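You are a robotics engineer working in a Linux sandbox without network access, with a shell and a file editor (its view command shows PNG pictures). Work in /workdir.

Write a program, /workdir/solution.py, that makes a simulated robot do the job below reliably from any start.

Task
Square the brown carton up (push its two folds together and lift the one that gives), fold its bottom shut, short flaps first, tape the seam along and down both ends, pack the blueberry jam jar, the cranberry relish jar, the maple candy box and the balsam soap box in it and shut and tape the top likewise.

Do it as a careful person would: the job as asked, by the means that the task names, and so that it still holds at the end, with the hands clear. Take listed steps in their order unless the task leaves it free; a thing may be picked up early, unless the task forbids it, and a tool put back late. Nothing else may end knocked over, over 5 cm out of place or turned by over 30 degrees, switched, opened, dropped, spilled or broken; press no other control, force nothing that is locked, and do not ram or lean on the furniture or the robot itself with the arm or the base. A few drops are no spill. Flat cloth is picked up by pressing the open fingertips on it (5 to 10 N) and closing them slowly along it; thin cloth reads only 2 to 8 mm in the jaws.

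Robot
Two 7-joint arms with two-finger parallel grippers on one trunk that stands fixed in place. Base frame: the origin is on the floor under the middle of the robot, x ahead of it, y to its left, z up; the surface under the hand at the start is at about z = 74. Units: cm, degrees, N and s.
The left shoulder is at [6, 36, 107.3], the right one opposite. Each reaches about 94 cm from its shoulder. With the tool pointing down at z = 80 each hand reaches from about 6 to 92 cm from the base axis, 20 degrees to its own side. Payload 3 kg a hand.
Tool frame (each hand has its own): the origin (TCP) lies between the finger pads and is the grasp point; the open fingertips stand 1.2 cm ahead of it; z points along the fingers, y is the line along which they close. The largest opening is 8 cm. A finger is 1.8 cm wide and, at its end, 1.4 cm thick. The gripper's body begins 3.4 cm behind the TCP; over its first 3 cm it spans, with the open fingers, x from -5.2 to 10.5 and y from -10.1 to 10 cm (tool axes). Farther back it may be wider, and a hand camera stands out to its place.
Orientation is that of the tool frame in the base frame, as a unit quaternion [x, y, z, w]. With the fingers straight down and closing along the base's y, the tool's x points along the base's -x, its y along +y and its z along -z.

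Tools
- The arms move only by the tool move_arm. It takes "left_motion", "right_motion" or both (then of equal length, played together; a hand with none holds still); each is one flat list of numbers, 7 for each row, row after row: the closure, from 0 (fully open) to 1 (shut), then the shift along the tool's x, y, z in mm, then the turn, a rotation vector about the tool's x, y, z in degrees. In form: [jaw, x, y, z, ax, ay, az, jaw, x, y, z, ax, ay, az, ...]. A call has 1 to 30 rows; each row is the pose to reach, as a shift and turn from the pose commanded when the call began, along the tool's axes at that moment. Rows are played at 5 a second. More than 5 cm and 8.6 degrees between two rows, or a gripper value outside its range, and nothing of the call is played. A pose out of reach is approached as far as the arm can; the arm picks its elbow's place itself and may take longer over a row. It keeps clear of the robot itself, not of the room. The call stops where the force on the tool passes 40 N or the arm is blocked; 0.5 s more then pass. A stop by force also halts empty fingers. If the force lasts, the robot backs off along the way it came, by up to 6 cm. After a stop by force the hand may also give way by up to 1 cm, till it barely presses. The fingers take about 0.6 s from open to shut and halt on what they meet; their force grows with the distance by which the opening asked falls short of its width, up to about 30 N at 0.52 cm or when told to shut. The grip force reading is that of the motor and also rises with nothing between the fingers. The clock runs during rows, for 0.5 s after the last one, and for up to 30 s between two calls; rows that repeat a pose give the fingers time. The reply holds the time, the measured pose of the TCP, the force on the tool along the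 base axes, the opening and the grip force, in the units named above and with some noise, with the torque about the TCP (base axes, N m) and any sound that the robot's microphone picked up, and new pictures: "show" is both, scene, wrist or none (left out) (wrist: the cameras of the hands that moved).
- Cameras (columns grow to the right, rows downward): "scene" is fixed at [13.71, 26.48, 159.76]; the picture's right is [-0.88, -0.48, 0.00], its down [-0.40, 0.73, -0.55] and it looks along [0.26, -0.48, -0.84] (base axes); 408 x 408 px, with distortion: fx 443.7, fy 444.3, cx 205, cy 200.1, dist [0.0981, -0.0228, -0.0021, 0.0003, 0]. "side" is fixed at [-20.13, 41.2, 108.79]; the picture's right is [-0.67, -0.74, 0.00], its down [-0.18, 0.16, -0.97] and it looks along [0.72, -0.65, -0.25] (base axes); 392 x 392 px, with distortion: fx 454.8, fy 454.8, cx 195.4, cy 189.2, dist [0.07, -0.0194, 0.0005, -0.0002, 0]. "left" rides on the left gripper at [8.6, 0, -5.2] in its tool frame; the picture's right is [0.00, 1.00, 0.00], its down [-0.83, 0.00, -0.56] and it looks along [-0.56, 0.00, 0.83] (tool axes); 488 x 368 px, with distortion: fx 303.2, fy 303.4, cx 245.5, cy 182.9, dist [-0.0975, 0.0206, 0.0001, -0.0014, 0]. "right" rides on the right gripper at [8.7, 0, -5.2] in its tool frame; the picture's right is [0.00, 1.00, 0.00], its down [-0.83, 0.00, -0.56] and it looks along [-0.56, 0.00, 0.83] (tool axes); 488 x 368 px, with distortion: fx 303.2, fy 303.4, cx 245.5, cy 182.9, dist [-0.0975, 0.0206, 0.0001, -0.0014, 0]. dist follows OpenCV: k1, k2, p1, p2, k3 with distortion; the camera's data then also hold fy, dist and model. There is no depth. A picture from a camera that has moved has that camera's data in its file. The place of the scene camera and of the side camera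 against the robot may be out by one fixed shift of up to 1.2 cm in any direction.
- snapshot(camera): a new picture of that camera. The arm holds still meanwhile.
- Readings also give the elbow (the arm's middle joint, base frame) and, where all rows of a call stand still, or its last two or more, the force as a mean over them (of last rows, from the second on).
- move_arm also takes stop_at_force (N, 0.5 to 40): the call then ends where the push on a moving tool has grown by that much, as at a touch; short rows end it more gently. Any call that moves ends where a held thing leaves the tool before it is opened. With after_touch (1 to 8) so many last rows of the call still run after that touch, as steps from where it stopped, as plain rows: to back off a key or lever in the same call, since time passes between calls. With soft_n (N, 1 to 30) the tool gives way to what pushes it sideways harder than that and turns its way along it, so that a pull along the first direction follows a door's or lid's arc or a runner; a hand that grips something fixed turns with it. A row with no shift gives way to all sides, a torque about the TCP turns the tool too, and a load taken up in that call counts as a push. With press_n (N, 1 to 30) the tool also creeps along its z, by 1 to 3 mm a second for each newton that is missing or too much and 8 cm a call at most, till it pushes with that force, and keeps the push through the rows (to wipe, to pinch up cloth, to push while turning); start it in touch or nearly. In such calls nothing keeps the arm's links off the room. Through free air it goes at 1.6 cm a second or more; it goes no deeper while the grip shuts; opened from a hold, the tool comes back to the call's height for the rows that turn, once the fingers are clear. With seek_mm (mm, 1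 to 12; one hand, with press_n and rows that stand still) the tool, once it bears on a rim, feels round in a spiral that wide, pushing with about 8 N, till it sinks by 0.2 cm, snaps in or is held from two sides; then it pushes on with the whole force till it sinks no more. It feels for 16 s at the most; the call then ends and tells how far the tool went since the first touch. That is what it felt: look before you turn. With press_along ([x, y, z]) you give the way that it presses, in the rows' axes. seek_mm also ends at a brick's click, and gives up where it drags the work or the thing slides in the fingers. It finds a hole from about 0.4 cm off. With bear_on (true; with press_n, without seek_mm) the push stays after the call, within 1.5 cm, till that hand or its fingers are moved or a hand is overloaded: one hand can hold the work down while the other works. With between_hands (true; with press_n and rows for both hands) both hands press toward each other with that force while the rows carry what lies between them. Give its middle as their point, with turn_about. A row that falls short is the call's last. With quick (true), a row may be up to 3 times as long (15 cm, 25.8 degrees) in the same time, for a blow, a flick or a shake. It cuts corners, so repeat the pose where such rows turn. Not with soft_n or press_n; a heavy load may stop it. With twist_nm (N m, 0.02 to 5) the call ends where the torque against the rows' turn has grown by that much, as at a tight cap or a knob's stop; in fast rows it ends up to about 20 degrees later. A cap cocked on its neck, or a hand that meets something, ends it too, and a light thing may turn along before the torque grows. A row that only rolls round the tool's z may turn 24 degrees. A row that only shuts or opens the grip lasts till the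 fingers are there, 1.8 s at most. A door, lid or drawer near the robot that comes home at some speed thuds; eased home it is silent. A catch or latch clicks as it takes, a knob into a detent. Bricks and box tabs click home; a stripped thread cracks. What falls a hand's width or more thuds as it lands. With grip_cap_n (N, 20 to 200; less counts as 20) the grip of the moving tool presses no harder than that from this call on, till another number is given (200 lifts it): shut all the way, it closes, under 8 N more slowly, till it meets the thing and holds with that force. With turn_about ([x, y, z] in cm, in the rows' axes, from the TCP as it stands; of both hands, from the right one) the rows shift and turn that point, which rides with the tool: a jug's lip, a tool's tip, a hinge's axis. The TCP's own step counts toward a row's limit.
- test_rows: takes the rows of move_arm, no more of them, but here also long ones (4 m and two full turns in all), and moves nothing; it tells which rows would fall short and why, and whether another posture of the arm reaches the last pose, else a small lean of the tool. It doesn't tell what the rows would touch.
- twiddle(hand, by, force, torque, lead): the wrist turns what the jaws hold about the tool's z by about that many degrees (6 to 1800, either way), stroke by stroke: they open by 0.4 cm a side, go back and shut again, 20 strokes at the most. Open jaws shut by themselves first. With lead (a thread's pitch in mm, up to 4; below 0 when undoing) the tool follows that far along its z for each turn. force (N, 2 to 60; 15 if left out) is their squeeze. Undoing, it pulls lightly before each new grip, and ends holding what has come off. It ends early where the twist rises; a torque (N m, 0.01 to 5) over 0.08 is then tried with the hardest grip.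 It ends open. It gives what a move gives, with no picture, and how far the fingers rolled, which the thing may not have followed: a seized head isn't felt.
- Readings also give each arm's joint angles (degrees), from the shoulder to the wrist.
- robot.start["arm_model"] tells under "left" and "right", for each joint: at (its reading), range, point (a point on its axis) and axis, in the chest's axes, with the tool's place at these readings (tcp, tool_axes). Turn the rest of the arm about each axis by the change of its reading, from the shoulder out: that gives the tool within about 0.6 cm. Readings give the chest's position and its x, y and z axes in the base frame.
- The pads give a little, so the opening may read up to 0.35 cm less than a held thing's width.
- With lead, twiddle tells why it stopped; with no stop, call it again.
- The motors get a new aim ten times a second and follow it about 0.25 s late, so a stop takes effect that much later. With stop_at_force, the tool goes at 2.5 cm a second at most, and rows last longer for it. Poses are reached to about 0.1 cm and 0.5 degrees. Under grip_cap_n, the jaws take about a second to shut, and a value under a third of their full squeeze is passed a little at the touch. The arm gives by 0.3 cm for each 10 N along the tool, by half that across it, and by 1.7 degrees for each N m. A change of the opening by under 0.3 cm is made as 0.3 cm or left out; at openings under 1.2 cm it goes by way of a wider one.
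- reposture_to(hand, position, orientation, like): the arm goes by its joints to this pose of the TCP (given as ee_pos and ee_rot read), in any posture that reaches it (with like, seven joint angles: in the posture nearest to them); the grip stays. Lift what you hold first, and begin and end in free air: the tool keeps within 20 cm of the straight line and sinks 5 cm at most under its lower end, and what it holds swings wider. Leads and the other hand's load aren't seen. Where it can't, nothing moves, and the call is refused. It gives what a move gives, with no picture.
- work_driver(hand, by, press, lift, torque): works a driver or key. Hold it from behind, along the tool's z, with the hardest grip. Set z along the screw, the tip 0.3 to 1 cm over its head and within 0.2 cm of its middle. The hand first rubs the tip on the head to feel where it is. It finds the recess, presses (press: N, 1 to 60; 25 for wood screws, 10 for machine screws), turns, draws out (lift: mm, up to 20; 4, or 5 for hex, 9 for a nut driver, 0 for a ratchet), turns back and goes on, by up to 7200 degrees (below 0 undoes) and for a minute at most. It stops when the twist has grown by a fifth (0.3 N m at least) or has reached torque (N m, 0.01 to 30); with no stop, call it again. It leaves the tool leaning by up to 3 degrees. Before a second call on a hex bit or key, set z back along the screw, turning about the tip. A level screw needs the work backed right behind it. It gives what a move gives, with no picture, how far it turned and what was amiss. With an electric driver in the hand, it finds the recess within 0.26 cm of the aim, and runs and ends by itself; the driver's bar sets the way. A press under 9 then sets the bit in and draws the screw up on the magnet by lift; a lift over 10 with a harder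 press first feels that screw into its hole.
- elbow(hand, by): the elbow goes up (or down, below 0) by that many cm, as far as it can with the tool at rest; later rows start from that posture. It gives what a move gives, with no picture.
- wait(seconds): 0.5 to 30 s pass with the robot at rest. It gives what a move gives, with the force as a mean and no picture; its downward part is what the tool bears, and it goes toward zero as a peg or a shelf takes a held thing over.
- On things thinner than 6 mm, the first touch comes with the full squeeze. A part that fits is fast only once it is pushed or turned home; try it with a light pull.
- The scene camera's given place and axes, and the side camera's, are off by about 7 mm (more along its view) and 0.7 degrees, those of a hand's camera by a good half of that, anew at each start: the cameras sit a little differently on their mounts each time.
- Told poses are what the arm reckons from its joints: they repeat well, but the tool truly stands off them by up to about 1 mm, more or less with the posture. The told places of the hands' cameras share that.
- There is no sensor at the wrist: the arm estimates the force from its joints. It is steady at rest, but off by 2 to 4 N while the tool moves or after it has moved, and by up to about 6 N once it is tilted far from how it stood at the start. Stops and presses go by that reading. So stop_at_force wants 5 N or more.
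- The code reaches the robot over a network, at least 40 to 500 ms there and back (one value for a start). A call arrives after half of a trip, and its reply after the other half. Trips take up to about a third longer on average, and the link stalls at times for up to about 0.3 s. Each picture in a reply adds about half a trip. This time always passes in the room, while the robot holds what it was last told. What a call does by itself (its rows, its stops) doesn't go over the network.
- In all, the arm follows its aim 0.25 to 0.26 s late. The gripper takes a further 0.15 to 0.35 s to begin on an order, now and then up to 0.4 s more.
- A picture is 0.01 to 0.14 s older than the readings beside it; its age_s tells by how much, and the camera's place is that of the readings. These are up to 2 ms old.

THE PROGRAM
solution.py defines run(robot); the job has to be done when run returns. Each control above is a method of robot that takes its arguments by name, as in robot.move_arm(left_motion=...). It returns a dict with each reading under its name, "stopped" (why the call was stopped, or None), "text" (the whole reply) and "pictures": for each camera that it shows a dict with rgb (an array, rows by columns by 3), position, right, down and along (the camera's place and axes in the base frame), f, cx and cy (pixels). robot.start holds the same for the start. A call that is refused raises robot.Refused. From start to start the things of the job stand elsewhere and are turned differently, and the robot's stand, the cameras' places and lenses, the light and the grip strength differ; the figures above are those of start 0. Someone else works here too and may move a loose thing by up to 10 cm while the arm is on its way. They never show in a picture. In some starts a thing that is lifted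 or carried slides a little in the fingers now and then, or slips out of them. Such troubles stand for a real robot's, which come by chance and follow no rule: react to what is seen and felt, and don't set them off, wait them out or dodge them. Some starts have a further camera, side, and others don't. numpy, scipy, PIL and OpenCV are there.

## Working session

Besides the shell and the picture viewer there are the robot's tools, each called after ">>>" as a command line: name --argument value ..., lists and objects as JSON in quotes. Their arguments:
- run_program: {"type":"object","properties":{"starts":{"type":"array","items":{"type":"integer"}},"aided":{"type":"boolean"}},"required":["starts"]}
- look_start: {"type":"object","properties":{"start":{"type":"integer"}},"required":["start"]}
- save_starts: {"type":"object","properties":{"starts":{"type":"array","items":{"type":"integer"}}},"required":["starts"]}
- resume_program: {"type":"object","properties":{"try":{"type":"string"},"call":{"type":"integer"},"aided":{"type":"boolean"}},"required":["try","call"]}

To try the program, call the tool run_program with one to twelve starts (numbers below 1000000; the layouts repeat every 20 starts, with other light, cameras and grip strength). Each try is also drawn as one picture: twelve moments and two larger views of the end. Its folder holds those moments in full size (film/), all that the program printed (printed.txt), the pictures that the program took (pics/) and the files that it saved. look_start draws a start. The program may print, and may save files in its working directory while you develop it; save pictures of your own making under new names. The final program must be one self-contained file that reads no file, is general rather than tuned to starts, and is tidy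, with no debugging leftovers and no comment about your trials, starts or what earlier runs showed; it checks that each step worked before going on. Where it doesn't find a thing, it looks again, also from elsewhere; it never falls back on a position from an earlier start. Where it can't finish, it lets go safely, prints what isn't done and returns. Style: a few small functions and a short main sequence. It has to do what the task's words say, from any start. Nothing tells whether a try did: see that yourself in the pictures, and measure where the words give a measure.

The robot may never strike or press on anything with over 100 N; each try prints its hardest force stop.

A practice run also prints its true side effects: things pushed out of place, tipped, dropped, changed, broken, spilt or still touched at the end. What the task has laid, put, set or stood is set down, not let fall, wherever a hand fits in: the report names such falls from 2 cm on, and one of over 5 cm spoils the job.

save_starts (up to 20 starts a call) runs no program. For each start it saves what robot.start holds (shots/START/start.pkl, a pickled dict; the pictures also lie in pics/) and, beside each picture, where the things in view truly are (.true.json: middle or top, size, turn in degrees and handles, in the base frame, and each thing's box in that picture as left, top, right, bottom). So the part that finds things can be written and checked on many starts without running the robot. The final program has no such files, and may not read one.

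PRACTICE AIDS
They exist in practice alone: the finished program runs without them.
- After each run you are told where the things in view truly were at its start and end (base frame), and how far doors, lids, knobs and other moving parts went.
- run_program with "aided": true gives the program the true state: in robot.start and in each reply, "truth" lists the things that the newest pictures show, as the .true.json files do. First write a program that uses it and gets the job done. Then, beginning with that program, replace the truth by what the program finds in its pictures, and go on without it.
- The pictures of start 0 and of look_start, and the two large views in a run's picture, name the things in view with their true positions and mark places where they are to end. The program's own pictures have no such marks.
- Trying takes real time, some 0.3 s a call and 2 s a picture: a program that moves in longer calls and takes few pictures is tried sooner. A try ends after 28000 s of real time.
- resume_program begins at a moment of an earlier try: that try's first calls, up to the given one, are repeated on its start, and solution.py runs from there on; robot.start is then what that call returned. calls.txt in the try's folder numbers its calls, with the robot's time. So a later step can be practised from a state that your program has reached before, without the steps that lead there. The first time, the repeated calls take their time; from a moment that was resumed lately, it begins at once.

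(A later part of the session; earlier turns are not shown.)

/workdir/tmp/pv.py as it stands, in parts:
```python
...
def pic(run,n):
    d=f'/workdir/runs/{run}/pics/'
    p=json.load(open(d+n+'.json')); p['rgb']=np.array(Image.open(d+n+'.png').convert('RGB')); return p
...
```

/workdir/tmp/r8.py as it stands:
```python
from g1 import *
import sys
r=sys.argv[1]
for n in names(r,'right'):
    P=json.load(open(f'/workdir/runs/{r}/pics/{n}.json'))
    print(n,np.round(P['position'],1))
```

View /workdir/runs/108_start722/film.png

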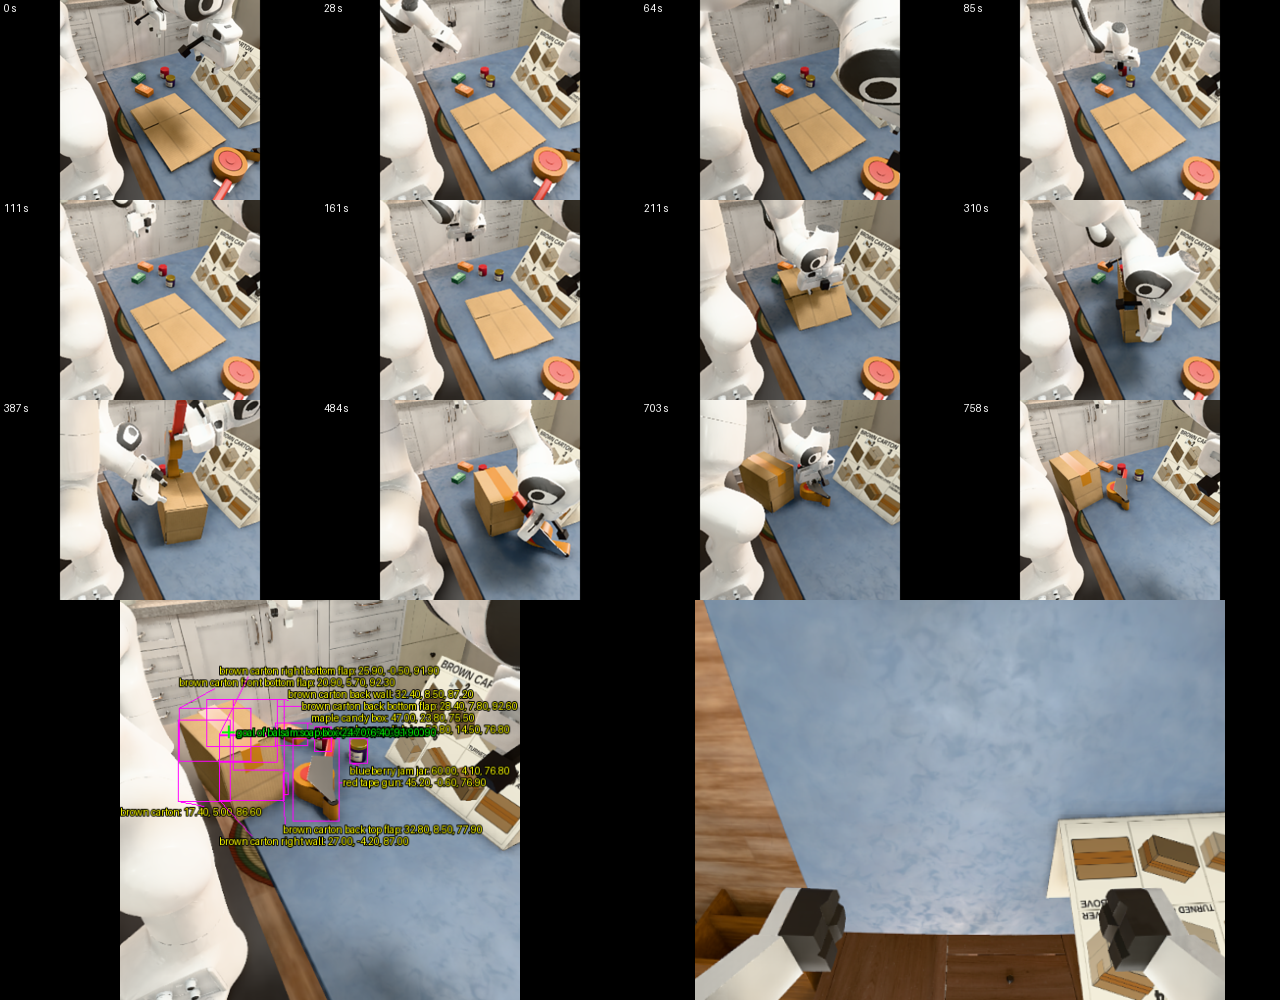

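```bash
cd /workdir/tmp; python3 r8.py ../runs/108_start722 | tail -50; wc -l ../runs/108_start722/calls.txt; cat pv.py; cat g4.py
```

```text
128_right [ 44.2 -24.2 118.2]
146_right [ 42.  -18.  125.8]
161_right [ 37.6 -16.  130.9]
172_right [ 37.6 -24.9 130.9]
185_right [ 37.8 -24.8 125. ]
197_right [ 37.8 -24.9 129. ]
200_right [ 44.  -59.1 105.2]
203_right [ 31.5 -66.1  86.6]
208_right [ 31.4 -66.   83.6]
212_right [ 50.8  -3.3 123.7]
239_right [ 40.1 -62.2 124.1]
241_right [ 31.9 -72.1 120. ]
244_right [ 54.  -44.1 126.1]
246_right [ 31.8 -41.1 118.1]
254_right [ 39.9 -62.2 124.1]
256_right [ 31.9 -72.2 120. ]
258_right [ 54.  -44.1 126.1]
260_right [ 39.6 -36.8 118.2]
269_right [ 40.1 -62.2 124.1]
271_right [ 32.2 -72.2 120. ]
273_right [ 54.1 -44.  126.1]
275_right [ 57.6 -27.2 118.1]
284_right [ 39.9 -62.1 124.1]
286_right [ 31.9 -72.  120. ]
288_right [ 54.  -44.2 126.2]
290_right [ 66.7 -29.4 121.4]
298_right [ 40.  -62.2 124. ]
300_right [ 32.  -72.2 120.1]
302_right [ 54.1 -44.  126.1]
304_right [ 64.  -22.2 118.2]
315_right [ 40.  -62.1 124. ]
317_right [ 32.1 -72.1 120. ]
319_right [ 54.  -44.3 126.2]
321_right [ 51.9  -8.1 126.2]
323_right [ 53.8   4.7 119. ]
331_right [ 40.1 -62.1 124. ]
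333_right [ 32.  -72.1 120.1]
335_right [ 54.1 -44.  126.1]
337_right [ 52.2  -7.9 126.2]
339_right [ 54.4   3.  120. ]
349_right [ 40.  -62.1 124.1]
351_right [ 32.  -72.1 120.2]
353_right [ 54.1 -43.9 126.1]
355_right [ 52.   -7.9 126.1]
357_right [ 54.2   6.7 118. ]
367_right [ 40.  -62.  124.2]
369_right [ 31.8 -72.1 120.1]
371_right [ 53.8 -44.3 126.1]
373_right [ 52.   -8.2 126.1]
375_right [ 52.9   6.6 118. ]
338 ../runs/108_start722/calls.txt
import sys, json, glob; sys.path.insert(0,'/workdir')
from solution import *
from PIL import Image
def pic(run,n):
    d=f'/workdir/runs/{run}/pics/'
    p=json.load(open(d+n+'.json')); p['rgb']=np.array(Image.open(d+n+'.png').convert('RGB')); return p
def names(run,hand): return [f.split('/')[-1][:-4] for f in sorted(glob.glob(f'/workdir/runs/{run}/pics/*_{hand}.png')) if '000_' not in f]
_g={}
def V(run,n):
    h=n.split('_')[1]
    if (run,h) not in _g: _g[run,h]=white_balance(pic(run,names(run,h)[0]))
    return View(pic(run,n),_g[run,h],np.zeros(3))
def draw(run,n,items,k=2):
    v=V(run,n); im=cv2.resize(pic(run,n)['rgb'][:,:,::-1].copy(),None,fx=k,fy=k)
    for (shape,place),col in zip(items,((0,255,0),(255,0,255),(255,255,0))):
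        for p in v.pixels(placed(shape.outline[:,:3],place))[0]: cv2.circle(im,(int(p[0]*k+k/2),int(p[1]*k+k/2)),2,col,-1)
    return im
from g1 import *
import sys
out=[]
for r in sys.argv[1:]:
    R=names(r,'right'); P=[json.load(open(f'/workdir/runs/{r}/pics/{n}.json')) for n in R]; row=[]
    for i in range(2,len(R)-2):
        zs=[P[j]['position'][2] for j in (i,i+1,i+2)]
        for z in (BOTTOM_UP,UPRIGHT):
            if max(abs(np.array(zs)-z-26))<0.6 and P[i+1]['along'][2]>-0.97:
                a,b=vec(*P[i+1]['position']),vec(*P[i+2]['position']); d=b-a
                box=Frame(vec(*(a+b)[:2]/2,np.degrees(np.arctan2(d[1],d[0])),0),z)
                for end,k in ((-1,i+1),(1,i+2)):
                    v=V(r,R[k]); pts=np.array([[box.at(11.35*end,w,q) for w in np.arange(-9,9,.1)] for q in np.arange(4,-14,-.1)])
                    im=v.sample(pic(r,R[k])['rgb'],pts); im=np.ascontiguousarray(np.clip(im*(170/np.median(im[70:130,...,0])),0,255).astype(np.uint8))
                    for q in range(0,180,10): cv2.line(im,(0,q),(5,q),(0,0,255))
                    cv2.putText(im,f"{r[9:]} {'B' if z>90 else 'T'} {'L' if end<0 else 'R'}",(10,175),0,.45,(0,0,0)); row.append(im)
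    out+=row
out+=[out[0]*0]*(-len(out)%8)
Image.fromarray(np.vstack([np.hstack(out[i:i+8]) for i in range(0,len(out),8)])).save('/workdir/tmp/a.png')
```

```bash
cd /workdir/tmp; cat > m1.py <<'E'
from pv import *
r=sys.argv[1]
ims=[cv2.putText(pic(r,n+'_right')['rgb'].copy(),n,(5,20),0,.7,(255,255,0),2) for n in sys.argv[2:]]
ims+=[ims[0]*0]*(-len(ims)%3)
Image.fromarray(np.vstack([np.hstack(ims[i:i+3]) for i in range(0,len(ims),3)])).save('a.png')
E
python3 m1.py 108_start722 244 246 260 275 290 304 323 339 375; sed -n 185,240p ../runs/108_start722/calls.txt | cut -c1-200
```

```text
185 395.0 s move_arm
186 396.6 s move_arm
187 397.3 s move_arm
188 402.5 s move_arm
189 405.9 s move_arm
190 407.6 s move_arm
191 410.6 s move_arm
192 412.6 s move_arm
193 414.1 s wait
194 416.5 s move_arm
195 417.3 s move_arm
196 419.8 s reposture_to
197 421.0 s move_arm
198 423.6 s reposture_to
199 426.2 s move_arm
200 426.2 s snapshot
201 427.8 s move_arm
202 427.9 s snapshot
203 430.5 s move_arm
204 430.5 s snapshot
205 433.1 s move_arm
206 433.2 s snapshot
207 437.6 s reposture_to
208 449.8 s move_arm
209 452.2 s move_arm
210 453.8 s move_arm
211 457.6 s reposture_to
212 460.2 s move_arm
213 460.3 s snapshot
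214 461.8 s move_arm
215 461.9 s snapshot
216 464.5 s move_arm
217 464.5 s snapshot
218 467.9 s move_arm
219 467.9 s snapshot
220 471.7 s reposture_to
221 483.6 s move_arm
222 486.8 s move_arm
223 489.0 s move_arm
224 490.6 s move_arm
225 494.0 s reposture_to
226 496.6 s move_arm
227 496.7 s snapshot
228 498.2 s move_arm
229 498.3 s snapshot
230 501.0 s move_arm
231 501.0 s snapshot
232 503.2 s move_arm
233 503.3 s snapshot
234 507.4 s reposture_to
235 519.3 s move_arm
236 522.5 s move_arm
237 524.9 s move_arm
238 526.4 s move_arm
239 529.6 s reposture_to
240 532.2 s move_arm
```

View /workdir/tmp/a.png

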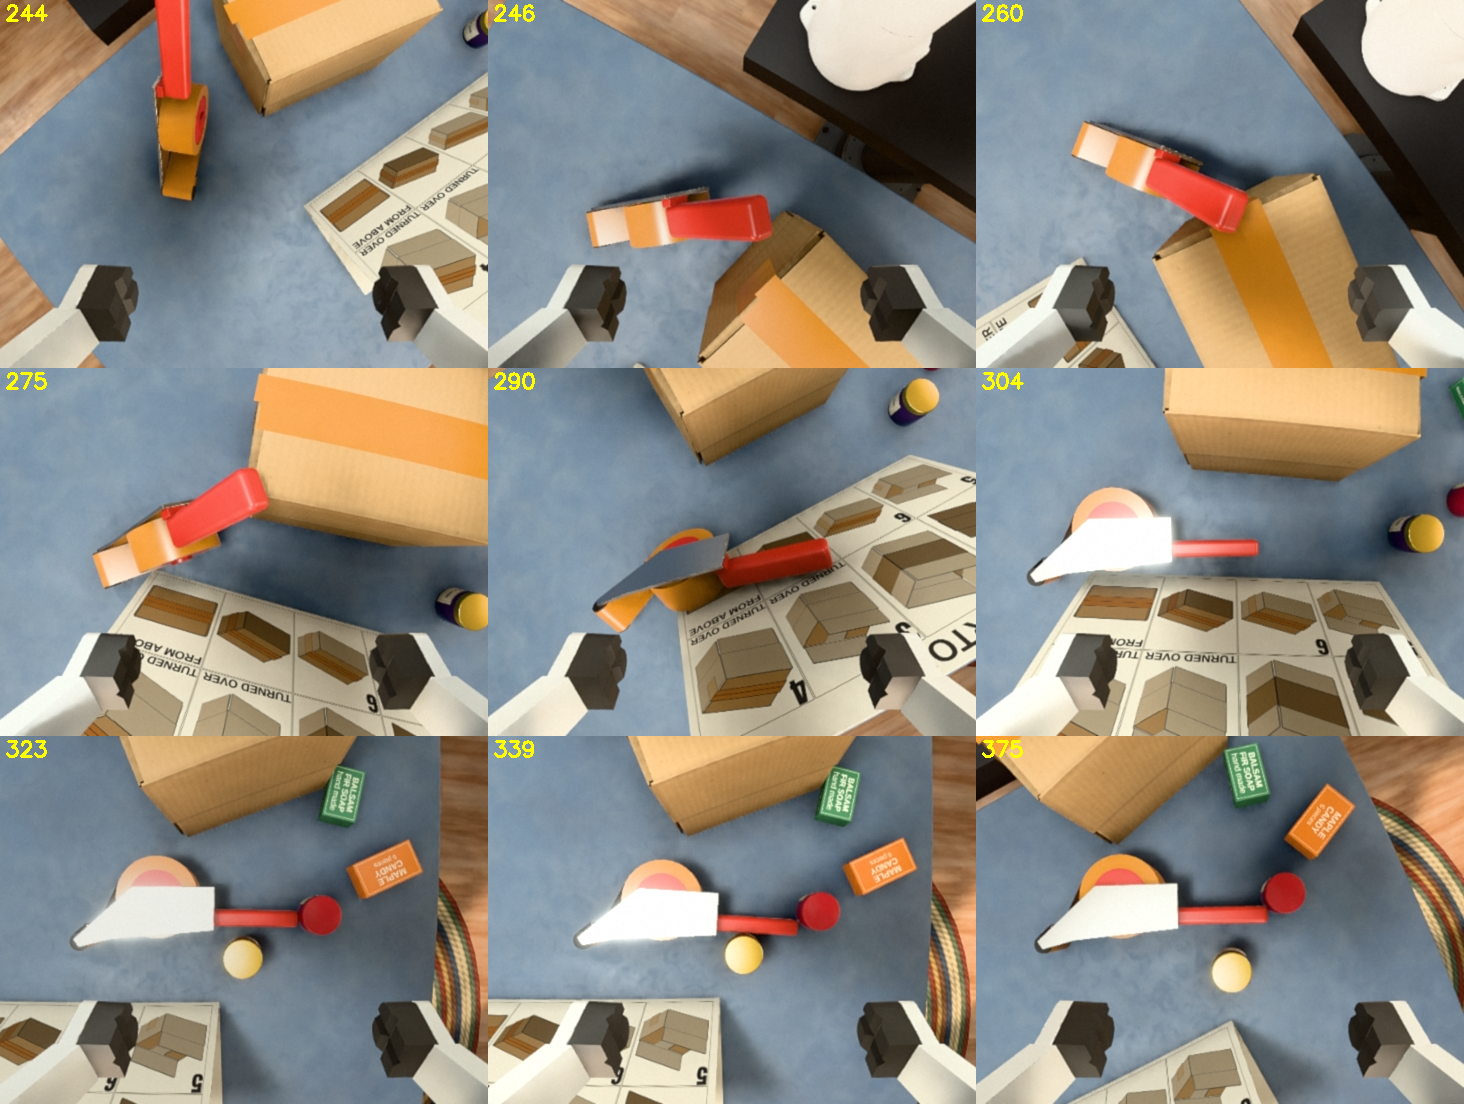

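```bash
cd /workdir; cat src/p5.py
```

```text
# ---------------------------------------------------------------- folding and taping

BOTTOM_UP, UPRIGHT = 92.65, 85.25       # the height of the upper flaps' hinges
ELBOW_OUT = (-55, 10, 35, 115, 0, 70, 50)       # keeps the right arm off the left hand while taping


def outline(z):
    return Shape(oblong(22.7, 15.7, z), 'warm', 'not warm')


def find_box(rig, scene, z, shape=None, good=0.6):
    """Looks where the carton stands, shut or of the shape given. Returns its frame at the hinges' height z."""
    place = locate(rig, scene, shape or outline(z + 0.35), scene.carton * vec(1, 1, 1, 0), good=good)
    if place is None:
        raise Trouble('the carton is not as it should be')
    scene.carton = place
    return Frame(place, z)


def find_end(rig, scene, box):
    """Finds the carton by its right end wall, which looks the same however the long flaps stand."""
    foot = [(11.35, v, TABLE, 1, 0) for v in np.linspace(-6.5, 6.5, 12)]
    corners = [(11.35, 7.85 * side, z, 0, side) for side in (-1, 1) for z in np.linspace(TABLE + 1, box.z - 2, 9)]
    view = rig.look('right', box.at(27, 0, 24), box.place[2] + 250)
    place, score = fit([view], Shape(np.array(foot + corners), 'warm', 'table'), scene.carton, vec(6, 6, 15, 0))
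    if score > 0.6:
        scene.carton = place


def patch(box, s, v, z):
    steps = np.linspace(-1.5, 1.5, 9)
    return np.array([[box.at(s + a, v + b, z) for a in steps] for b in steps])


def covered(view, box, *point):
    """The share of a patch around this point of the carton's frame that shows card."""
    return view.sample(view.masks['warm'], patch(box, *point)).mean()


def flap_pose(box, hand, long, angle, face, gap=0):
    """Fingers on the outside (face 1) or the inside (face -1) of a flap that leans inward by angle."""
    inward = -SIDE[hand] * (box.t if long else box.u)
    station = SIDE[hand] * (2 - max(angle, 0) / 17)       # the hands pass each other as the long flaps come down
    hinge = box.at(station, 7.5 * SIDE[hand]) if long else box.at(11 * SIDE[hand], 0, -0.35)
    lean = 28 + (hand == 'right') * np.clip(face * angle / 5, 0, 12) if long else 35
    R = tool_axes(inward * sin(lean) - Z * cos(lean), -box.t)
    if hand == 'right' and not long:
        R = turn(box.u, -18) @ R
    along, normal = Z * cos(angle) + inward * sin(angle), face * (Z * sin(angle) - inward * cos(angle))
    steep = -R[:, 2] @ normal
    if steep > 0:       # the fingertips touch the flap's face
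        length, off = 6.5 - min(2, 3 * steep), vec(0.9, 1.4) @ abs(normal @ R[:, :2])
    else:       # the fingers' sides touch its edge
        length, off = 6.5, ((0.9 if long else 1.9) - 1.1 * steep) / (-R[:, 2] @ along)
    return Pose(hinge + along * length + normal * (off + gap + 0.35 * (face > 0)) - R[:, 2] * 1.2, R, 0 if long else 1)


def sweep(rig, box, long, face, angles, step=1, **options):
    """Both hands bend a pair of flaps through these angles. Returns why they stopped short, or None."""
    return rig.attempt({h: [flap_pose(box, h, long, a, face) for a in angles] for h in HANDS}, step=step, **options)


def tuck_pose(box, hand, angle, gap=0):
    """The inner one of the open fingers on a short flap, so that it can follow the flap into the carton."""
    inward = -SIDE[hand] * box.u
    R = turn(box.u, -22 * (hand == 'right')) @ tool_axes(inward * sin(12) - Z * cos(12), -box.t)
    along, normal = Z * cos(angle) + inward * sin(angle), Z * sin(angle) - inward * cos(angle)
    touch = box.at(11 * SIDE[hand], -2, -0.35) + along * (5 if angle < 75 else 3.6) + normal * (0.35 + gap)
    return Pose(touch - R @ vec(-0.9 * (hand == 'right'), SIDE[hand] * (5.4 if angle < 78 else 4), 1.2), R, 0)


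def lift_pose(box, hand, angle, gap=0):
    """Fingers that reach in from the end under a short flap, and stay behind it as it comes up to angle."""
    outward = SIDE[hand] * box.u
    R = turn(box.u, -12 * (hand == 'right')) @ pitched(box.place[2] + 180, 50 * SIDE[hand])
    along, normal = Z * cos(angle) - outward * sin(angle), Z * sin(angle) + outward * cos(angle)
    tips = box.at(11 * SIDE[hand], 0, -0.35) + along * 5.5 + normal * np.interp(angle, (-90, -70, -45), (3.4, 2, 1.25))
    return Pose(tips + outward * gap - R[:, 2] * 1.2, R, 1)


def raise_short(rig, box):
    """Gets under the spread short flaps and bends them in so far that they spring back to upright."""
    rig.both(lambda h: [raised(lift_pose(box, h, -90, 4), 12), lift_pose(box, h, -90, 4)])
    rig.both(lambda h: [lift_pose(box, h, a) for a in range(-90, 51, 10)], step=1.2)
    rig.both(lambda h: [lift_pose(box, h, 20), lift_pose(box, h, 0, 2), raised(lift_pose(box, h, 0, 4), 6)], step=1.5)


def fold_short(rig, scene, box, extra):
    """Folds the short flaps in and holds them well past level so that they stay level. Fails if one sticks out."""
    rig.both(lambda h: [raised(tuck_pose(box, h, 0, 3), 8), tuck_pose(box, h, 0, 3)])
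    angles = (0, 15, 30, 45, 60, 77, 79, 90, 105, 120, 135, 150)
    rig.both(lambda h: [tuck_pose(box, h, a) for a in (*angles, {'left': 165, 'right': 161}[h] + extra)], step=1)
    rig.wait(25)
    rig.both(lambda h: [tuck_pose(box, h, a) for a in (150, 130, 110, 90, 79)], step=1.5)
    rig.both(lambda h: [rig.here(h, Z * 12 + box.u * SIDE[h] * 4)], step=2.5)
    rig.rest('left')
    view = from_above(rig, at_height(box.place, 125) - X * 4.5)
    rig.rest('right')
    ends = [end for end in (-1, 1) if share_on_table(scene, view, patch(box, 15 * end, 5, 2)) > 0.6]      # a floor may look like card
    return all(min(covered(view, box, 15 * end, v, 2) for v in (-5, 0, 5)) < 0.5 for end in ends)


def hold_pose(box, z, s=6, v=-0.3, skew=-25):
    """The left fingertips on the long flaps; as given, one on each side of the seam."""
    R = pitched(box.place[2] - 90 + skew, -50)
    return Pose(box.at(s, v, z + 0.35) - R @ vec(0.9, 0, 1.2), R, 0)


def hold_down(rig, box, *spot):
    """Bears on the long flaps with the left hand, at about 22 N, so that they stay shut and the carton stays put."""
    rig.go('left', hold_pose(box, -0.7, *spot), step=0.6)
    rig.go('left', rig.here('left', -Z * np.clip((22 - rig.force('left')[2]) * 0.04, -0.2, 0.8)))
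    if rig.force('left')[2] < 8:
        raise Trouble('the left hand finds no flaps under it')


def shift_hold(rig, box, *spot):
    rig.go('left', rig.here('left', Z * 3), hold_pose(box, 2, *spot), step=1.5)
    hold_down(rig, box, *spot)


def fold_long(rig, box, start):
    """Folds the long flaps from the angle start and leaves the left hand on them. Fails if they catch."""
    def beside(hand, out, up):
        pose = flap_pose(box, hand, True, start, 1, 1.2)
        return pose._replace(p=pose.p + (box.t * SIDE[hand] * out + Z * up) * (start < 0))

    rig.both(lambda h: [beside(h, 0, 0)._replace(p=box.at(13 * SIDE[h], 13 * SIDE[h], 11.5)),
                        beside(h, 2.5, 5), beside(h, 2.5, 0), beside(h, 0, 0)])
    if sweep(rig, box, True, 1, range(start, 41, 10), step=0.8, stop_at_force=15) or sweep(rig, box, True, 1, (50, 60, 70, 80, 88, 96)):
        rig.both(lambda h: [rig.here(h, box.t * SIDE[h] * 2 + Z), rig.here(h, box.t * SIDE[h] * 4 + Z * 8)])
        rig.rest(*HANDS)
        return False
    rig.go('left', rig.here('left', Z * 3), hold_pose(box, 2.5, v=-1), hold_pose(box, -0.4, v=-0.6), step=1, swing=6)
    rig.go('right', *[rig.here('right', Z * up + box.t * out) for up, out in ((0.6, 0.3), (2, 3), (12, 6))], step=1.5)
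    hold_down(rig, box)
    return True


def shove(rig, scene, z, goal):
    """Slides the standing carton lengthwise toward a place, between fingertips on its ends. Returns its new frame."""
    def pose(hand, place, gap, up=0):
        box = Frame(place, z)
        return Pose(box.at((12.85 + gap) * SIDE[hand], 0, up - 2.5), lift_pose(box, hand, 0).R, 0.2)

    rig.rest('right')
    rig.rest('left')
    rig.both(lambda h: [pose(h, scene.carton, 2.5, 14), pose(h, scene.carton, 2.5)])
    rig.both(lambda h: [pose(h, scene.carton, -0.2), pose(h, goal, -0.2), pose(h, goal, 2)], step=0.7, swing=2)
    rig.both(lambda h: [pose(h, goal, 3, 14)])
    rig.rest(*HANDS)
    scene.carton = goal
    box = find_box(rig, scene, z, good=0.4)
    rig.rest('right')
    return box


def hold_shut(rig, scene, z):
    """Sees to it that the left hand lies on the seam and the gun can get round the left end. Returns the carton's frame."""
    for _ in range(4):
        box = find_box(rig, scene, z, good=0.4)
        if norm((rig.aim['left'].p - hold_pose(box, 0).p)[:2]) < 2.2 and reach('right', box.at(-11.35, 0)) < 52.6:
            return box
        fold_long(rig, shove(rig, scene, z, scene.work), 0)
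    raise Trouble('the long flaps do not fold shut')


def gun_pose(box, s, z, slope, v=0):
    """The grip on the gun that has the roller at (s, v, z) and the handle rising toward the right end by slope."""
    ahead, side = -box.u * cos(slope) - Z * sin(slope), Z * cos(slope) - box.u * sin(slope)
    under = np.cross(side, ahead)
    return Pose(box.at(s, v, z + 0.35) - ahead * 18.9 + side * 3.35 + under * 0.3,
                tool_axes(under * cos(16) + ahead * sin(16), -ahead), 1)


def gun_ways(grasp, box):
    """The way that turns the gun upright, low over the table beside the carton, and its way on to the left end."""
    flat, upright = raised(grasp, 4), gun_pose(box, 26, TABLE + 3.6 - box.z, 70, 13)
    turning = [raised(blend(flat, upright, share), 3.6 * sin(180 * share)) for share in np.linspace(0, 1, 5)]
    over = [gun_pose(box, *point) for point in ((8, 4, 90, 7), (-6, 4, 90, 7), (-15, 3, 100))]
    return turning + [gun_pose(box, 24, 3, 70, 9)], over


def check_seat(rig, scene, *way_back):
    """Lays the gun down again if it has slid in the jaws; when it sits right, its handle fills most of the picture."""
    view = rig.view('right')
    handle = np.maximum(view.masks['red'], view.light < 0.1)[:int(view.middle[1])]
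    DEV('seat', handle.mean())
    if handle.mean() < 0.43:
        take_back(rig, scene, *way_back)


def guide(rig, scene, box, way, step, push=0):
    """Takes the gun's roller through these points, each moved toward the right end by push."""
    carry(rig, scene, *[gun_pose(box, s + push, *rest) for s, *rest in way], step=step, swing=4)
    DEV('roll', way[-1], push, rig.opening('right'), rig.state['right_gripper_force'], 'T', round(box.t @ rig.state['right_wrist_torque'], 2), 'F', vec(box.u @ rig.force('right'), rig.force('right')[2]))


def tape_up(rig, scene, box):
    """Pushes the roller on the left end till the tape is heard to take, and rolls it up onto the flaps.

    The push keeps growing on the way, since the gun yields in the jaws and does not spring back.
    """
    guide(rig, scene, box, [(-14.5, -1, 106), (-13.4, -5.2, 113)], 1.5)
    for push, slope in ((0, 117), (0.3, 117), (0.6, 118), (0.8, 121), (0.9, 125)):
        guide(rig, scene, box, [(-11.85, push / 2 - 5, slope)] * 3, 0.4, push)
        if 'rip' in rig.heard:
            break
    guide(rig, scene, box, [(-11.4, -3.1, 116), (-11, -1.9, 107), (-10.6, -0.8, 96)], 0.6, push)
    guide(rig, scene, box, [(-10.45, 0, 85), (-10.3, 0.6, 76), (-10.2, 1.1, 70), (-10.1, 1.5, 70),
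                            (-9.8, 1.5, 70), (-9.5, 0.55, 70), (-8.9, 0.5, 72)], 0.45, push)


def tape_down(rig, scene, box):
    """Rolls the tape along the seam, past the left hand, and round the edge of the right end."""
    shift_hold(rig, box, 2, -5.8, -12)
    guide(rig, scene, box, [(-5, 0.4, 66), (10.6, 0.4, 66)], 0.8)
    shift_hold(rig, box, -5, -2.5, -12)
    guide(rig, scene, box, [(11.4, 0.9, 68), (12.3, 0.9, 68), (12.9, 0.4, 68), (12.9, -0.3, 66),
                            (11.5, -0.8, 62), (11.4, -0.8, 32)], 0.75)
    guide(rig, scene, box, [(11.2, -0.5, 20), (10.5, 0.2, 15), (10.4, -1.5, 15)], 0.5)


def lay_tape(rig, scene, z):
    """Lays a strip up the left end, along the seam and down the right end. Tells whether it stayed in one piece."""
    box = hold_shut(rig, scene, z)
    rig.swing('right', camera_at(at_height(scene.places[GUN], 112), 90), ELBOW_OUT)
    take(rig, scene, GUN)
    up, over = gun_ways(scene.grasp, box)
    carry(rig, scene, up[0])
    check_seat(rig, scene)
    carry(rig, scene, *up, *over)
    check_seat(rig, scene, *over[::-1], *up[::-1])
    rig.heard = ''
    tape_up(rig, scene, box)
    tape_down(rig, scene, box)
    whole = 'snap' not in rig.heard
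    guide(rig, scene, box, [(10.2, -4, 15)], 0.5)
    guide(rig, scene, box, [(13, -4.5, 20), (15, -4.5, 25), (20, -4, 35)], 0.8)        # tears the strip off
    carry(rig, scene, *up[::-1])
    rig.go('left', rig.here('left', Z * 5), rig.here('left', Z * 13 - box.u * 12), step=2)
    return whole


def taped(rig, box):
    """Whether tape, which is more saturated than card, lies along the seam and down both ends."""
    for end, yaw, pitch in ((0, 270, 34), (-1, 195, 15), (1, 250, 34)):
        view = rig.look('right', box.at(24 * end, 0, 26), box.place[2] + yaw, pitch)
        track = [(11.35 * end, z) for z in (-1.2, -1.9, -2.6, -3.3)] if end else [(s, 0.35) for s in range(-10, 11, 2)]
        sat = view.sample(view.sat, np.array([[box.at(s, v, z) for v in (-4.5, -0.8, 0.8, 4.5)] for s, z in track]))
        DEV('contrast', sat[:, 1:3].min(1) - sat[:, ::3].mean(1))
        if (sat[:, 1:3].min(1) - sat[:, ::3].mean(1)).min() < 0.05:
            return False
    return True


def return_gun(rig, scene, zone):
    """Lays the gun where it belongs, or aside while that place is in the zone."""
    if scene.held is None:
        take(rig, scene, GUN)
        carry(rig, scene, raised(scene.grasp, 7.5))
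    lay_down(rig, scene, spare_place(scene, GUN, zone, scene.gun_home), 7.5)


def seal(rig, scene, z, start, zone):
    """Folds the upper flaps shut from the angle start, short ones first, and tapes them."""
    spread = start < 0
    for extra in (0, 4, 8, 8):
        box = Frame(scene.carton, z)
        rig.rest(*HANDS)
        if spread:
            raise_short(rig, box)
        spread = not fold_short(rig, scene, box, extra)
        if not spread and fold_long(rig, box, start):
            break
        find_end(rig, scene, box)
    else:
        raise Trouble('the flaps do not fold shut')
    for tries_left in (3, 2, 1, 0):
        whole = again(lay_tape, rig, scene, z)
        again(return_gun, rig, scene, zone)
        rig.rest(*HANDS)
        if taped(rig, find_box(rig, scene, z)) and (whole or not tries_left):
            return
    raise Trouble('the tape does not lie along the seam and down both ends')


def seal_bottom(rig, scene):
    seal(rig, scene, BOTTOM_UP, 0, work_zone(scene.carton))
```

```bash
cd /workdir; for d in runs/0[7-9]* runs/1*; do if grep -qi "slip\|slid" $d/printed.txt 2>/dev/null; then echo "$d: $(grep -i 'slip\|slid\|Stopped' $d/printed.txt | cut -c1-70 | tr '\n' '|')"; fi; done | cut -c1-230 | tail -70; ls runs | awk -F_ '$1>=70' | wc -l; cat mkd.sh mkf.sh
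```

```text
runs/071_start113: the maple candy box slipped; it is taken up again|the tape gun slipped; it is taken up again|
runs/071_start142: the tape gun slipped; it is taken up again|the tape gun slipped; it is taken up again|the tape gun slipped; it is taken up again|
runs/072_start127: the maple candy box slipped; it is taken up again|
runs/075_start211: the tape gun slipped; it is taken up again|Stopped: the tape gun cannot be taken up again. Not done: shut and tap|
runs/075_start217: the tape gun slipped; it is taken up again|the tape gun slipped; it is taken up again|
runs/079_start307: the tape gun slipped; it is taken up again|
runs/081_start312: the tape gun slipped; it is taken up again|
runs/081_start313: the cranberry relish jar slipped; it is taken up again|
runs/090_start403: the tape gun slipped; it is taken up again|Stopped: the tape gun cannot be taken up again. Not done: shut and tap|
runs/090_start405: the balsam soap box slipped|the tape gun slipped; it is taken up again|
runs/093_start507: the blueberry jam jar slipped; it is taken up again|
runs/098_start406: the tape gun slipped; it is taken up again|Stopped: left hand out of reach, approached as far as the arm can: row|
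runs/098_start407: the tape gun slipped; it is taken up again|
runs/099_start415: the tape gun slipped; it is taken up again|Stopped: the tape gun cannot be taken up again. Not done: shut and tap|
runs/099_start416: the tape gun slipped; it is taken up again|
runs/099_start421: the tape gun slipped; it is taken up again|
runs/100_start414: the tape gun slipped; it is taken up again|
runs/100_start415: the blueberry jam jar slipped|
runs/102_start414: the tape gun slipped; it is taken up again|the balsam soap box slipped|the balsam soap box slipped|
runs/102_start446: the maple candy box slipped; it is taken up again|
runs/103_start446: the cranberry relish jar slipped|the balsam soap box slipped|the balsam soap box slipped|the balsam soap box slipped|
runs/104_start446: the tape gun slipped; it is taken up again|
runs/105_start602: the blueberry jam jar slipped; it is taken up again|
runs/105_start603: the tape gun slipped; it is taken up again|
runs/105_start608: the tape gun slipped; it is taken up again|
runs/105_start611: the tape gun slipped; it is taken up again|
runs/106_start613: the tape gun slipped; it is taken up again|
runs/106_start615: the maple candy box slipped; it is taken up again|the tape gun slipped; it is taken up again|
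runs/106_start616: the tape gun slipped; it is taken up again|
runs/106_start626: the tape gun slipped; it is taken up again|
runs/106_start646: the tape gun slipped; it is taken up again|the tape gun slipped; it is taken up again|
runs/107_start666: the maple candy box slipped|
runs/108_start722: the tape gun slipped; it is taken up again|Stopped: the tape gun cannot be taken up again. Not done: shut and tap|
runs/108_start723: the cranberry relish jar slipped|Stopped: the cranberry relish jar is not to be made out. Not done: pac|
runs/108_start724: the tape gun slipped; it is taken up again|
runs/108_start731: the tape gun slipped; it is taken up again|the tape gun slipped; it is taken up again|
166
#!/bin/bash
# mkd.sh [keep file]: dev build, optionally resuming after a kept step
cd /workdir; cat src/p[0-7].py src/dev.py > solution.py
[ -n "$1" ] && echo "BLOB = '$(cat $1)'" >> solution.py
cd tmp && python3 -c "import sys; sys.path.insert(0,'..'); import solution" && python3 -m pyflakes ../solution.py 2>/dev/null | grep -v redefin
#!/bin/bash
# final build
cd /workdir; cat src/p[0-7].py | grep -v "^ *DEV(" > solution.py
cd tmp && python3 -c "import sys; sys.path.insert(0,'..'); import solution"; python3 -m pyflakes ../solution.py; wc -l ../solution.py; md5sum ../solution.py
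```

```bash
cd /workdir; cat src/p6.py src/p7.py; ls src
```

```text
# ---------------------------------------------------------------- turning the carton over and packing it

CLAMP_POSTURE = {'left': (-10, 56, 56, 111, 46, 30, -126), 'right': (54, 45, -80, 158, 94, 109, -168)}
# The goods in their order, each with the side or the end of the carton that it goes to.
GOODS = {'blueberry jam jar': -1, 'cranberry relish jar': 1, 'maple candy box': 1, 'balsam soap box': -1}
FLAPS = np.r_[oblong(37.8, 14.4, UPRIGHT + 0.6), oblong(21.7, 31, UPRIGHT + 0.6)]
SPREAD = Shape(FLAPS[(abs(FLAPS[:, :2]) > (12, 8.5)).any(1)], 'warm', 'not warm')      # the top flaps level


def clamp_pose(box, hand, roll, tilt, z, gap):
    """A level hand against an end wall, rolled about the carton's length."""
    inward, camera = -SIDE[hand] * box.u, turn(box.u, -roll) @ -Z
    R = tool_axes(inward * cos(tilt) + camera * sin(tilt), camera)
    edge = -0.9 * np.sign(tilt)
    return Pose(at_height(box.place, z) - inward * (11.35 + gap) + camera * edge - R @ vec(edge, 0, 1.2), R, 0.2)


def turn_over(rig, scene):
    """Rolls the carton onto its taped bottom between the two hands, and sets it where the left hand reaches into it."""
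    def follow(way, **options):
        rig.both(lambda h: [clamp_pose(box, h, *point) for point in way], **options)

    def clamped():
        return (rig.force('right') - rig.force('left')) @ box.u > 10

    for _ in range(3):
        box = find_box(rig, scene, BOTTOM_UP)
        rig.rest(*HANDS)
        for h in HANDS:
            rig.swing(h, clamp_pose(box, h, 0, 25, 100, 7), CLAMP_POSTURE[h])
        follow([(0, 25, 100, 7), (0, 9, 84.8, 2)], step=2)
        follow([(0, 9, 84.8, -0.6)] * 2, step=0.5)
        if clamped():
            break
        follow([(0, 9, 84.8, 2), (0, 25, 100, 7)])
        rig.rest(*HANDS)
    else:
        raise Trouble('the hands get no hold on the carton')
    follow([(0, 6, 91, -0.6)], step=1)
    scene.carton = vec(scene.work[0], max(scene.work[1] + 1, -25), scene.work[2], 0)
    box = Frame(scene.carton, UPRIGHT)
    follow([(0, 6, 91, -0.6)], step=1, swing=2)
    follow([(roll, 6 - roll / 15, 91, -0.6) for roll in range(10, 181, 10)], swing=6)
    follow([(180, -9, 83.2, -0.6)], step=1)
    if not clamped():
        raise Trouble('the carton has left the hands')
    follow([(180, -9, 82, -0.6), (180, -9, 82, 0.6), (180, -9, 83, 2.5)], step=0.5)
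    follow([(180, -25, 100, 7)], step=2.5)
    rig.rest(*HANDS)
    find_box(rig, scene, UPRIGHT, outline(UPRIGHT + 7.5))


def bend_out(rig, box, long):
    """Bends a pair of top flaps out and far down, so that they spring back to about level."""
    def inside(hand, up):
        return raised(flap_pose(box, hand, long, 0, -1, 1.2), up)

    rig.both(lambda h: [inside(h, 0)._replace(p=box.at(15 * SIDE[h], 9 * SIDE[h] * long, 14))])
    rig.both(lambda h: [Pose(box.at(2 * SIDE[h], 7 * SIDE[h], 11))] * long + [inside(h, 3.5), inside(h, 0)])
    if not sweep(rig, box, long, -1, range(0, -161, -10)):
        sweep(rig, box, long, -1, range(-160, -69, 10), step=1.5)
    rig.both(lambda h: [rig.here(h, Z * 10)])


def open_top(rig, scene):
    """Spreads the four top flaps, so that a hand can dip into the carton."""
    for _ in range(3):
        box = Frame(scene.carton, UPRIGHT)
        bend_out(rig, box, False)
        bend_out(rig, box, True)
        rig.rest(*HANDS)
        box = find_box(rig, scene, UPRIGHT, SPREAD, good=0.3)
        if min(covered(rig.seen, box, s, v, 0.5) for s, v in ((16, -2), (-16, -2), (0, 13), (0, -13))) > 0.5:
            return
    raise Trouble('the top flaps do not stay open')


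def packed_pose(box, name):
    """Where the hand lets go of one of the goods: the jars stand in the middle, the boxes lie at the ends."""
    side = GOODS[name]
    if 'jar' in name:
        return Pose(box.at(0.3, 3.5 * side, -5.2), pitched(box.place[2] + 90 * side, 18), 0.15)
    R = turn(box.t, -15 * side) @ pitched(box.place[2] - 90, 10)
    return Pose(box.at(0.3 + 6.2 * side, THINGS[name].length / 2 - 3.6, -4.8), R, 0.28)


def put_in(rig, scene, name):
    take(rig, scene, name, to_pack=True)
    grasp, goal = scene.grasp, packed_pose(Frame(scene.carton, UPRIGHT), name)
    between = Pose(at_height((grasp.p + goal.p) / 2, 95), pitched(100, 18))
    way = [raised(grasp, 14), between, Pose(at_height(goal.p, 95), goal.R)]
    carry(rig, scene, *way, Pose(at_height(goal.p, 91.5)))
    if lower(rig, scene, goal) > 1.5:
        take_back(rig, scene, *way[::-1])
    release(rig, scene, goal)
    rig.go('left', raised(between, 4))


def looks(view, box, name):
    """The colours at the place in the carton that one of the goods goes to."""
    spot = (0, 3.4 * GOODS[name], -5) if 'jar' in name else (7 * GOODS[name], 0, -7.5)
    return view.sample(view.tint, patch(box, *spot))


def pack(rig, scene):
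    """Puts the goods in, each till it shows at its place."""
    box = Frame(scene.carton, UPRIGHT)
    for name in GOODS:
        empty = looks(rig.seen, box, name)
        for _ in range(5):
            rig.rest('right')
            try:
                put_in(rig, scene, name)
            except Slip as slip:
                print(slip)
            rig.rest('left')
            box = find_box(rig, scene, UPRIGHT, SPREAD, good=0.3)
            DEV('looks', abs(looks(rig.seen, box, name) - empty).sum(-1).mean())
            if abs(looks(rig.seen, box, name) - empty).sum(-1).mean() > 0.035:
                break
        else:
            raise Trouble(f'the {name} does not show in the carton')
        del scene.places[name]


def overlap(scene):
    """How far the carton stands in the way of a hand that lays the gun in its own place."""
    return 0 if scene.gun_home is None else scene.gun_home[1] + 25 - scene.carton[1]


def seal_top(rig, scene):
    seal(rig, scene, UPRIGHT, -90, work_zone(scene.carton) if overlap(scene) > 2 else cells_under(scene.carton, -13, 13, 9.5))


def put_gun_back(rig, scene):
    """Where the carton stands on the gun's own place, slides it to the left and lays the gun there."""
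    if scene.gun_home is not None:
        shove(rig, scene, UPRIGHT, scene.carton - np.r_[heading(scene.carton[2]), 0] * max(0, overlap(scene)))
        again(return_gun, rig, scene, cells_under(scene.carton, -13, 13, 9.5))
    laid = scene.places[GUN]
    scene.inspect(rig, GUN)
    rig.rest(*HANDS)
    if scene.gun_home is not None or abs(wrap(scene.places[GUN][2] - laid[2])) > 25:
        raise Trouble(f'the {GUN} does not lie in its place')
    if norm((scene.places[GUN] - laid)[:2]) > 4:
        print(f'the {GUN} has been moved since it was laid back')


# ---------------------------------------------------------------- the job

STEPS = {'find the things': look_round,
         'square the carton up': square_up,
         'stand it bottom up': stand_up,
         'make its corners square': true_up,
         'shut and tape its bottom': seal_bottom,
         'turn it over': turn_over,
         'open its top': open_top,
         'pack the goods': pack,
         'shut and tape its top': seal_top,
         'put the tape gun back': put_gun_back}


def let_go(rig, scene):
    """Puts back what is held and takes the hands clear."""
    with suppress(Trouble):
        if scene.held:
            hand = THINGS[scene.held].hand
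            rig.attempt({hand: [Pose(at_height(rig.aim[hand].p, max(rig.aim[hand].p[2] + 13, 103)))]}, step=1)
            lay_down(rig, scene, scene.places[scene.held], 26)
    if scene.held:
        rig.attempt({THINGS[scene.held].hand: [rig.here(THINGS[scene.held].hand, -Z * 35)]}, step=0.5, stop_at_force=8)
    rig.attempt({h: [Pose(jaw=0)] * 4 + [rig.here(h, Z * 12)] for h in HANDS})
    with suppress(Trouble):
        rig.rest(*HANDS)


def run(robot):
    rig, scene = Rig(robot), Scene()
    for number, step in enumerate(STEPS.values()):
        try:
            step(rig, scene)
        except Trouble as why:
            print(f'Stopped: {why}. Not done: {", ".join(list(STEPS)[number:])}.')
            let_go(rig, scene)
            return
    print('The carton is packed and taped at its bottom and top.')
dev.py
p0.py
p1.py
p2.py
p3.py
p4.py
p5.py
p6.py
p7.py
t1.py
t10.py
t11.py
t12.py
t13.py
t13h.py
t14.py
t15.py
t16.py
t17.py
t18.py
t19.py
t2.py
t20.py
t21.py
t22.py
t3.py
t4.py
t5.py
t6.py
t7.py
t8.py
t9.py
tr.py
tr2.py
```

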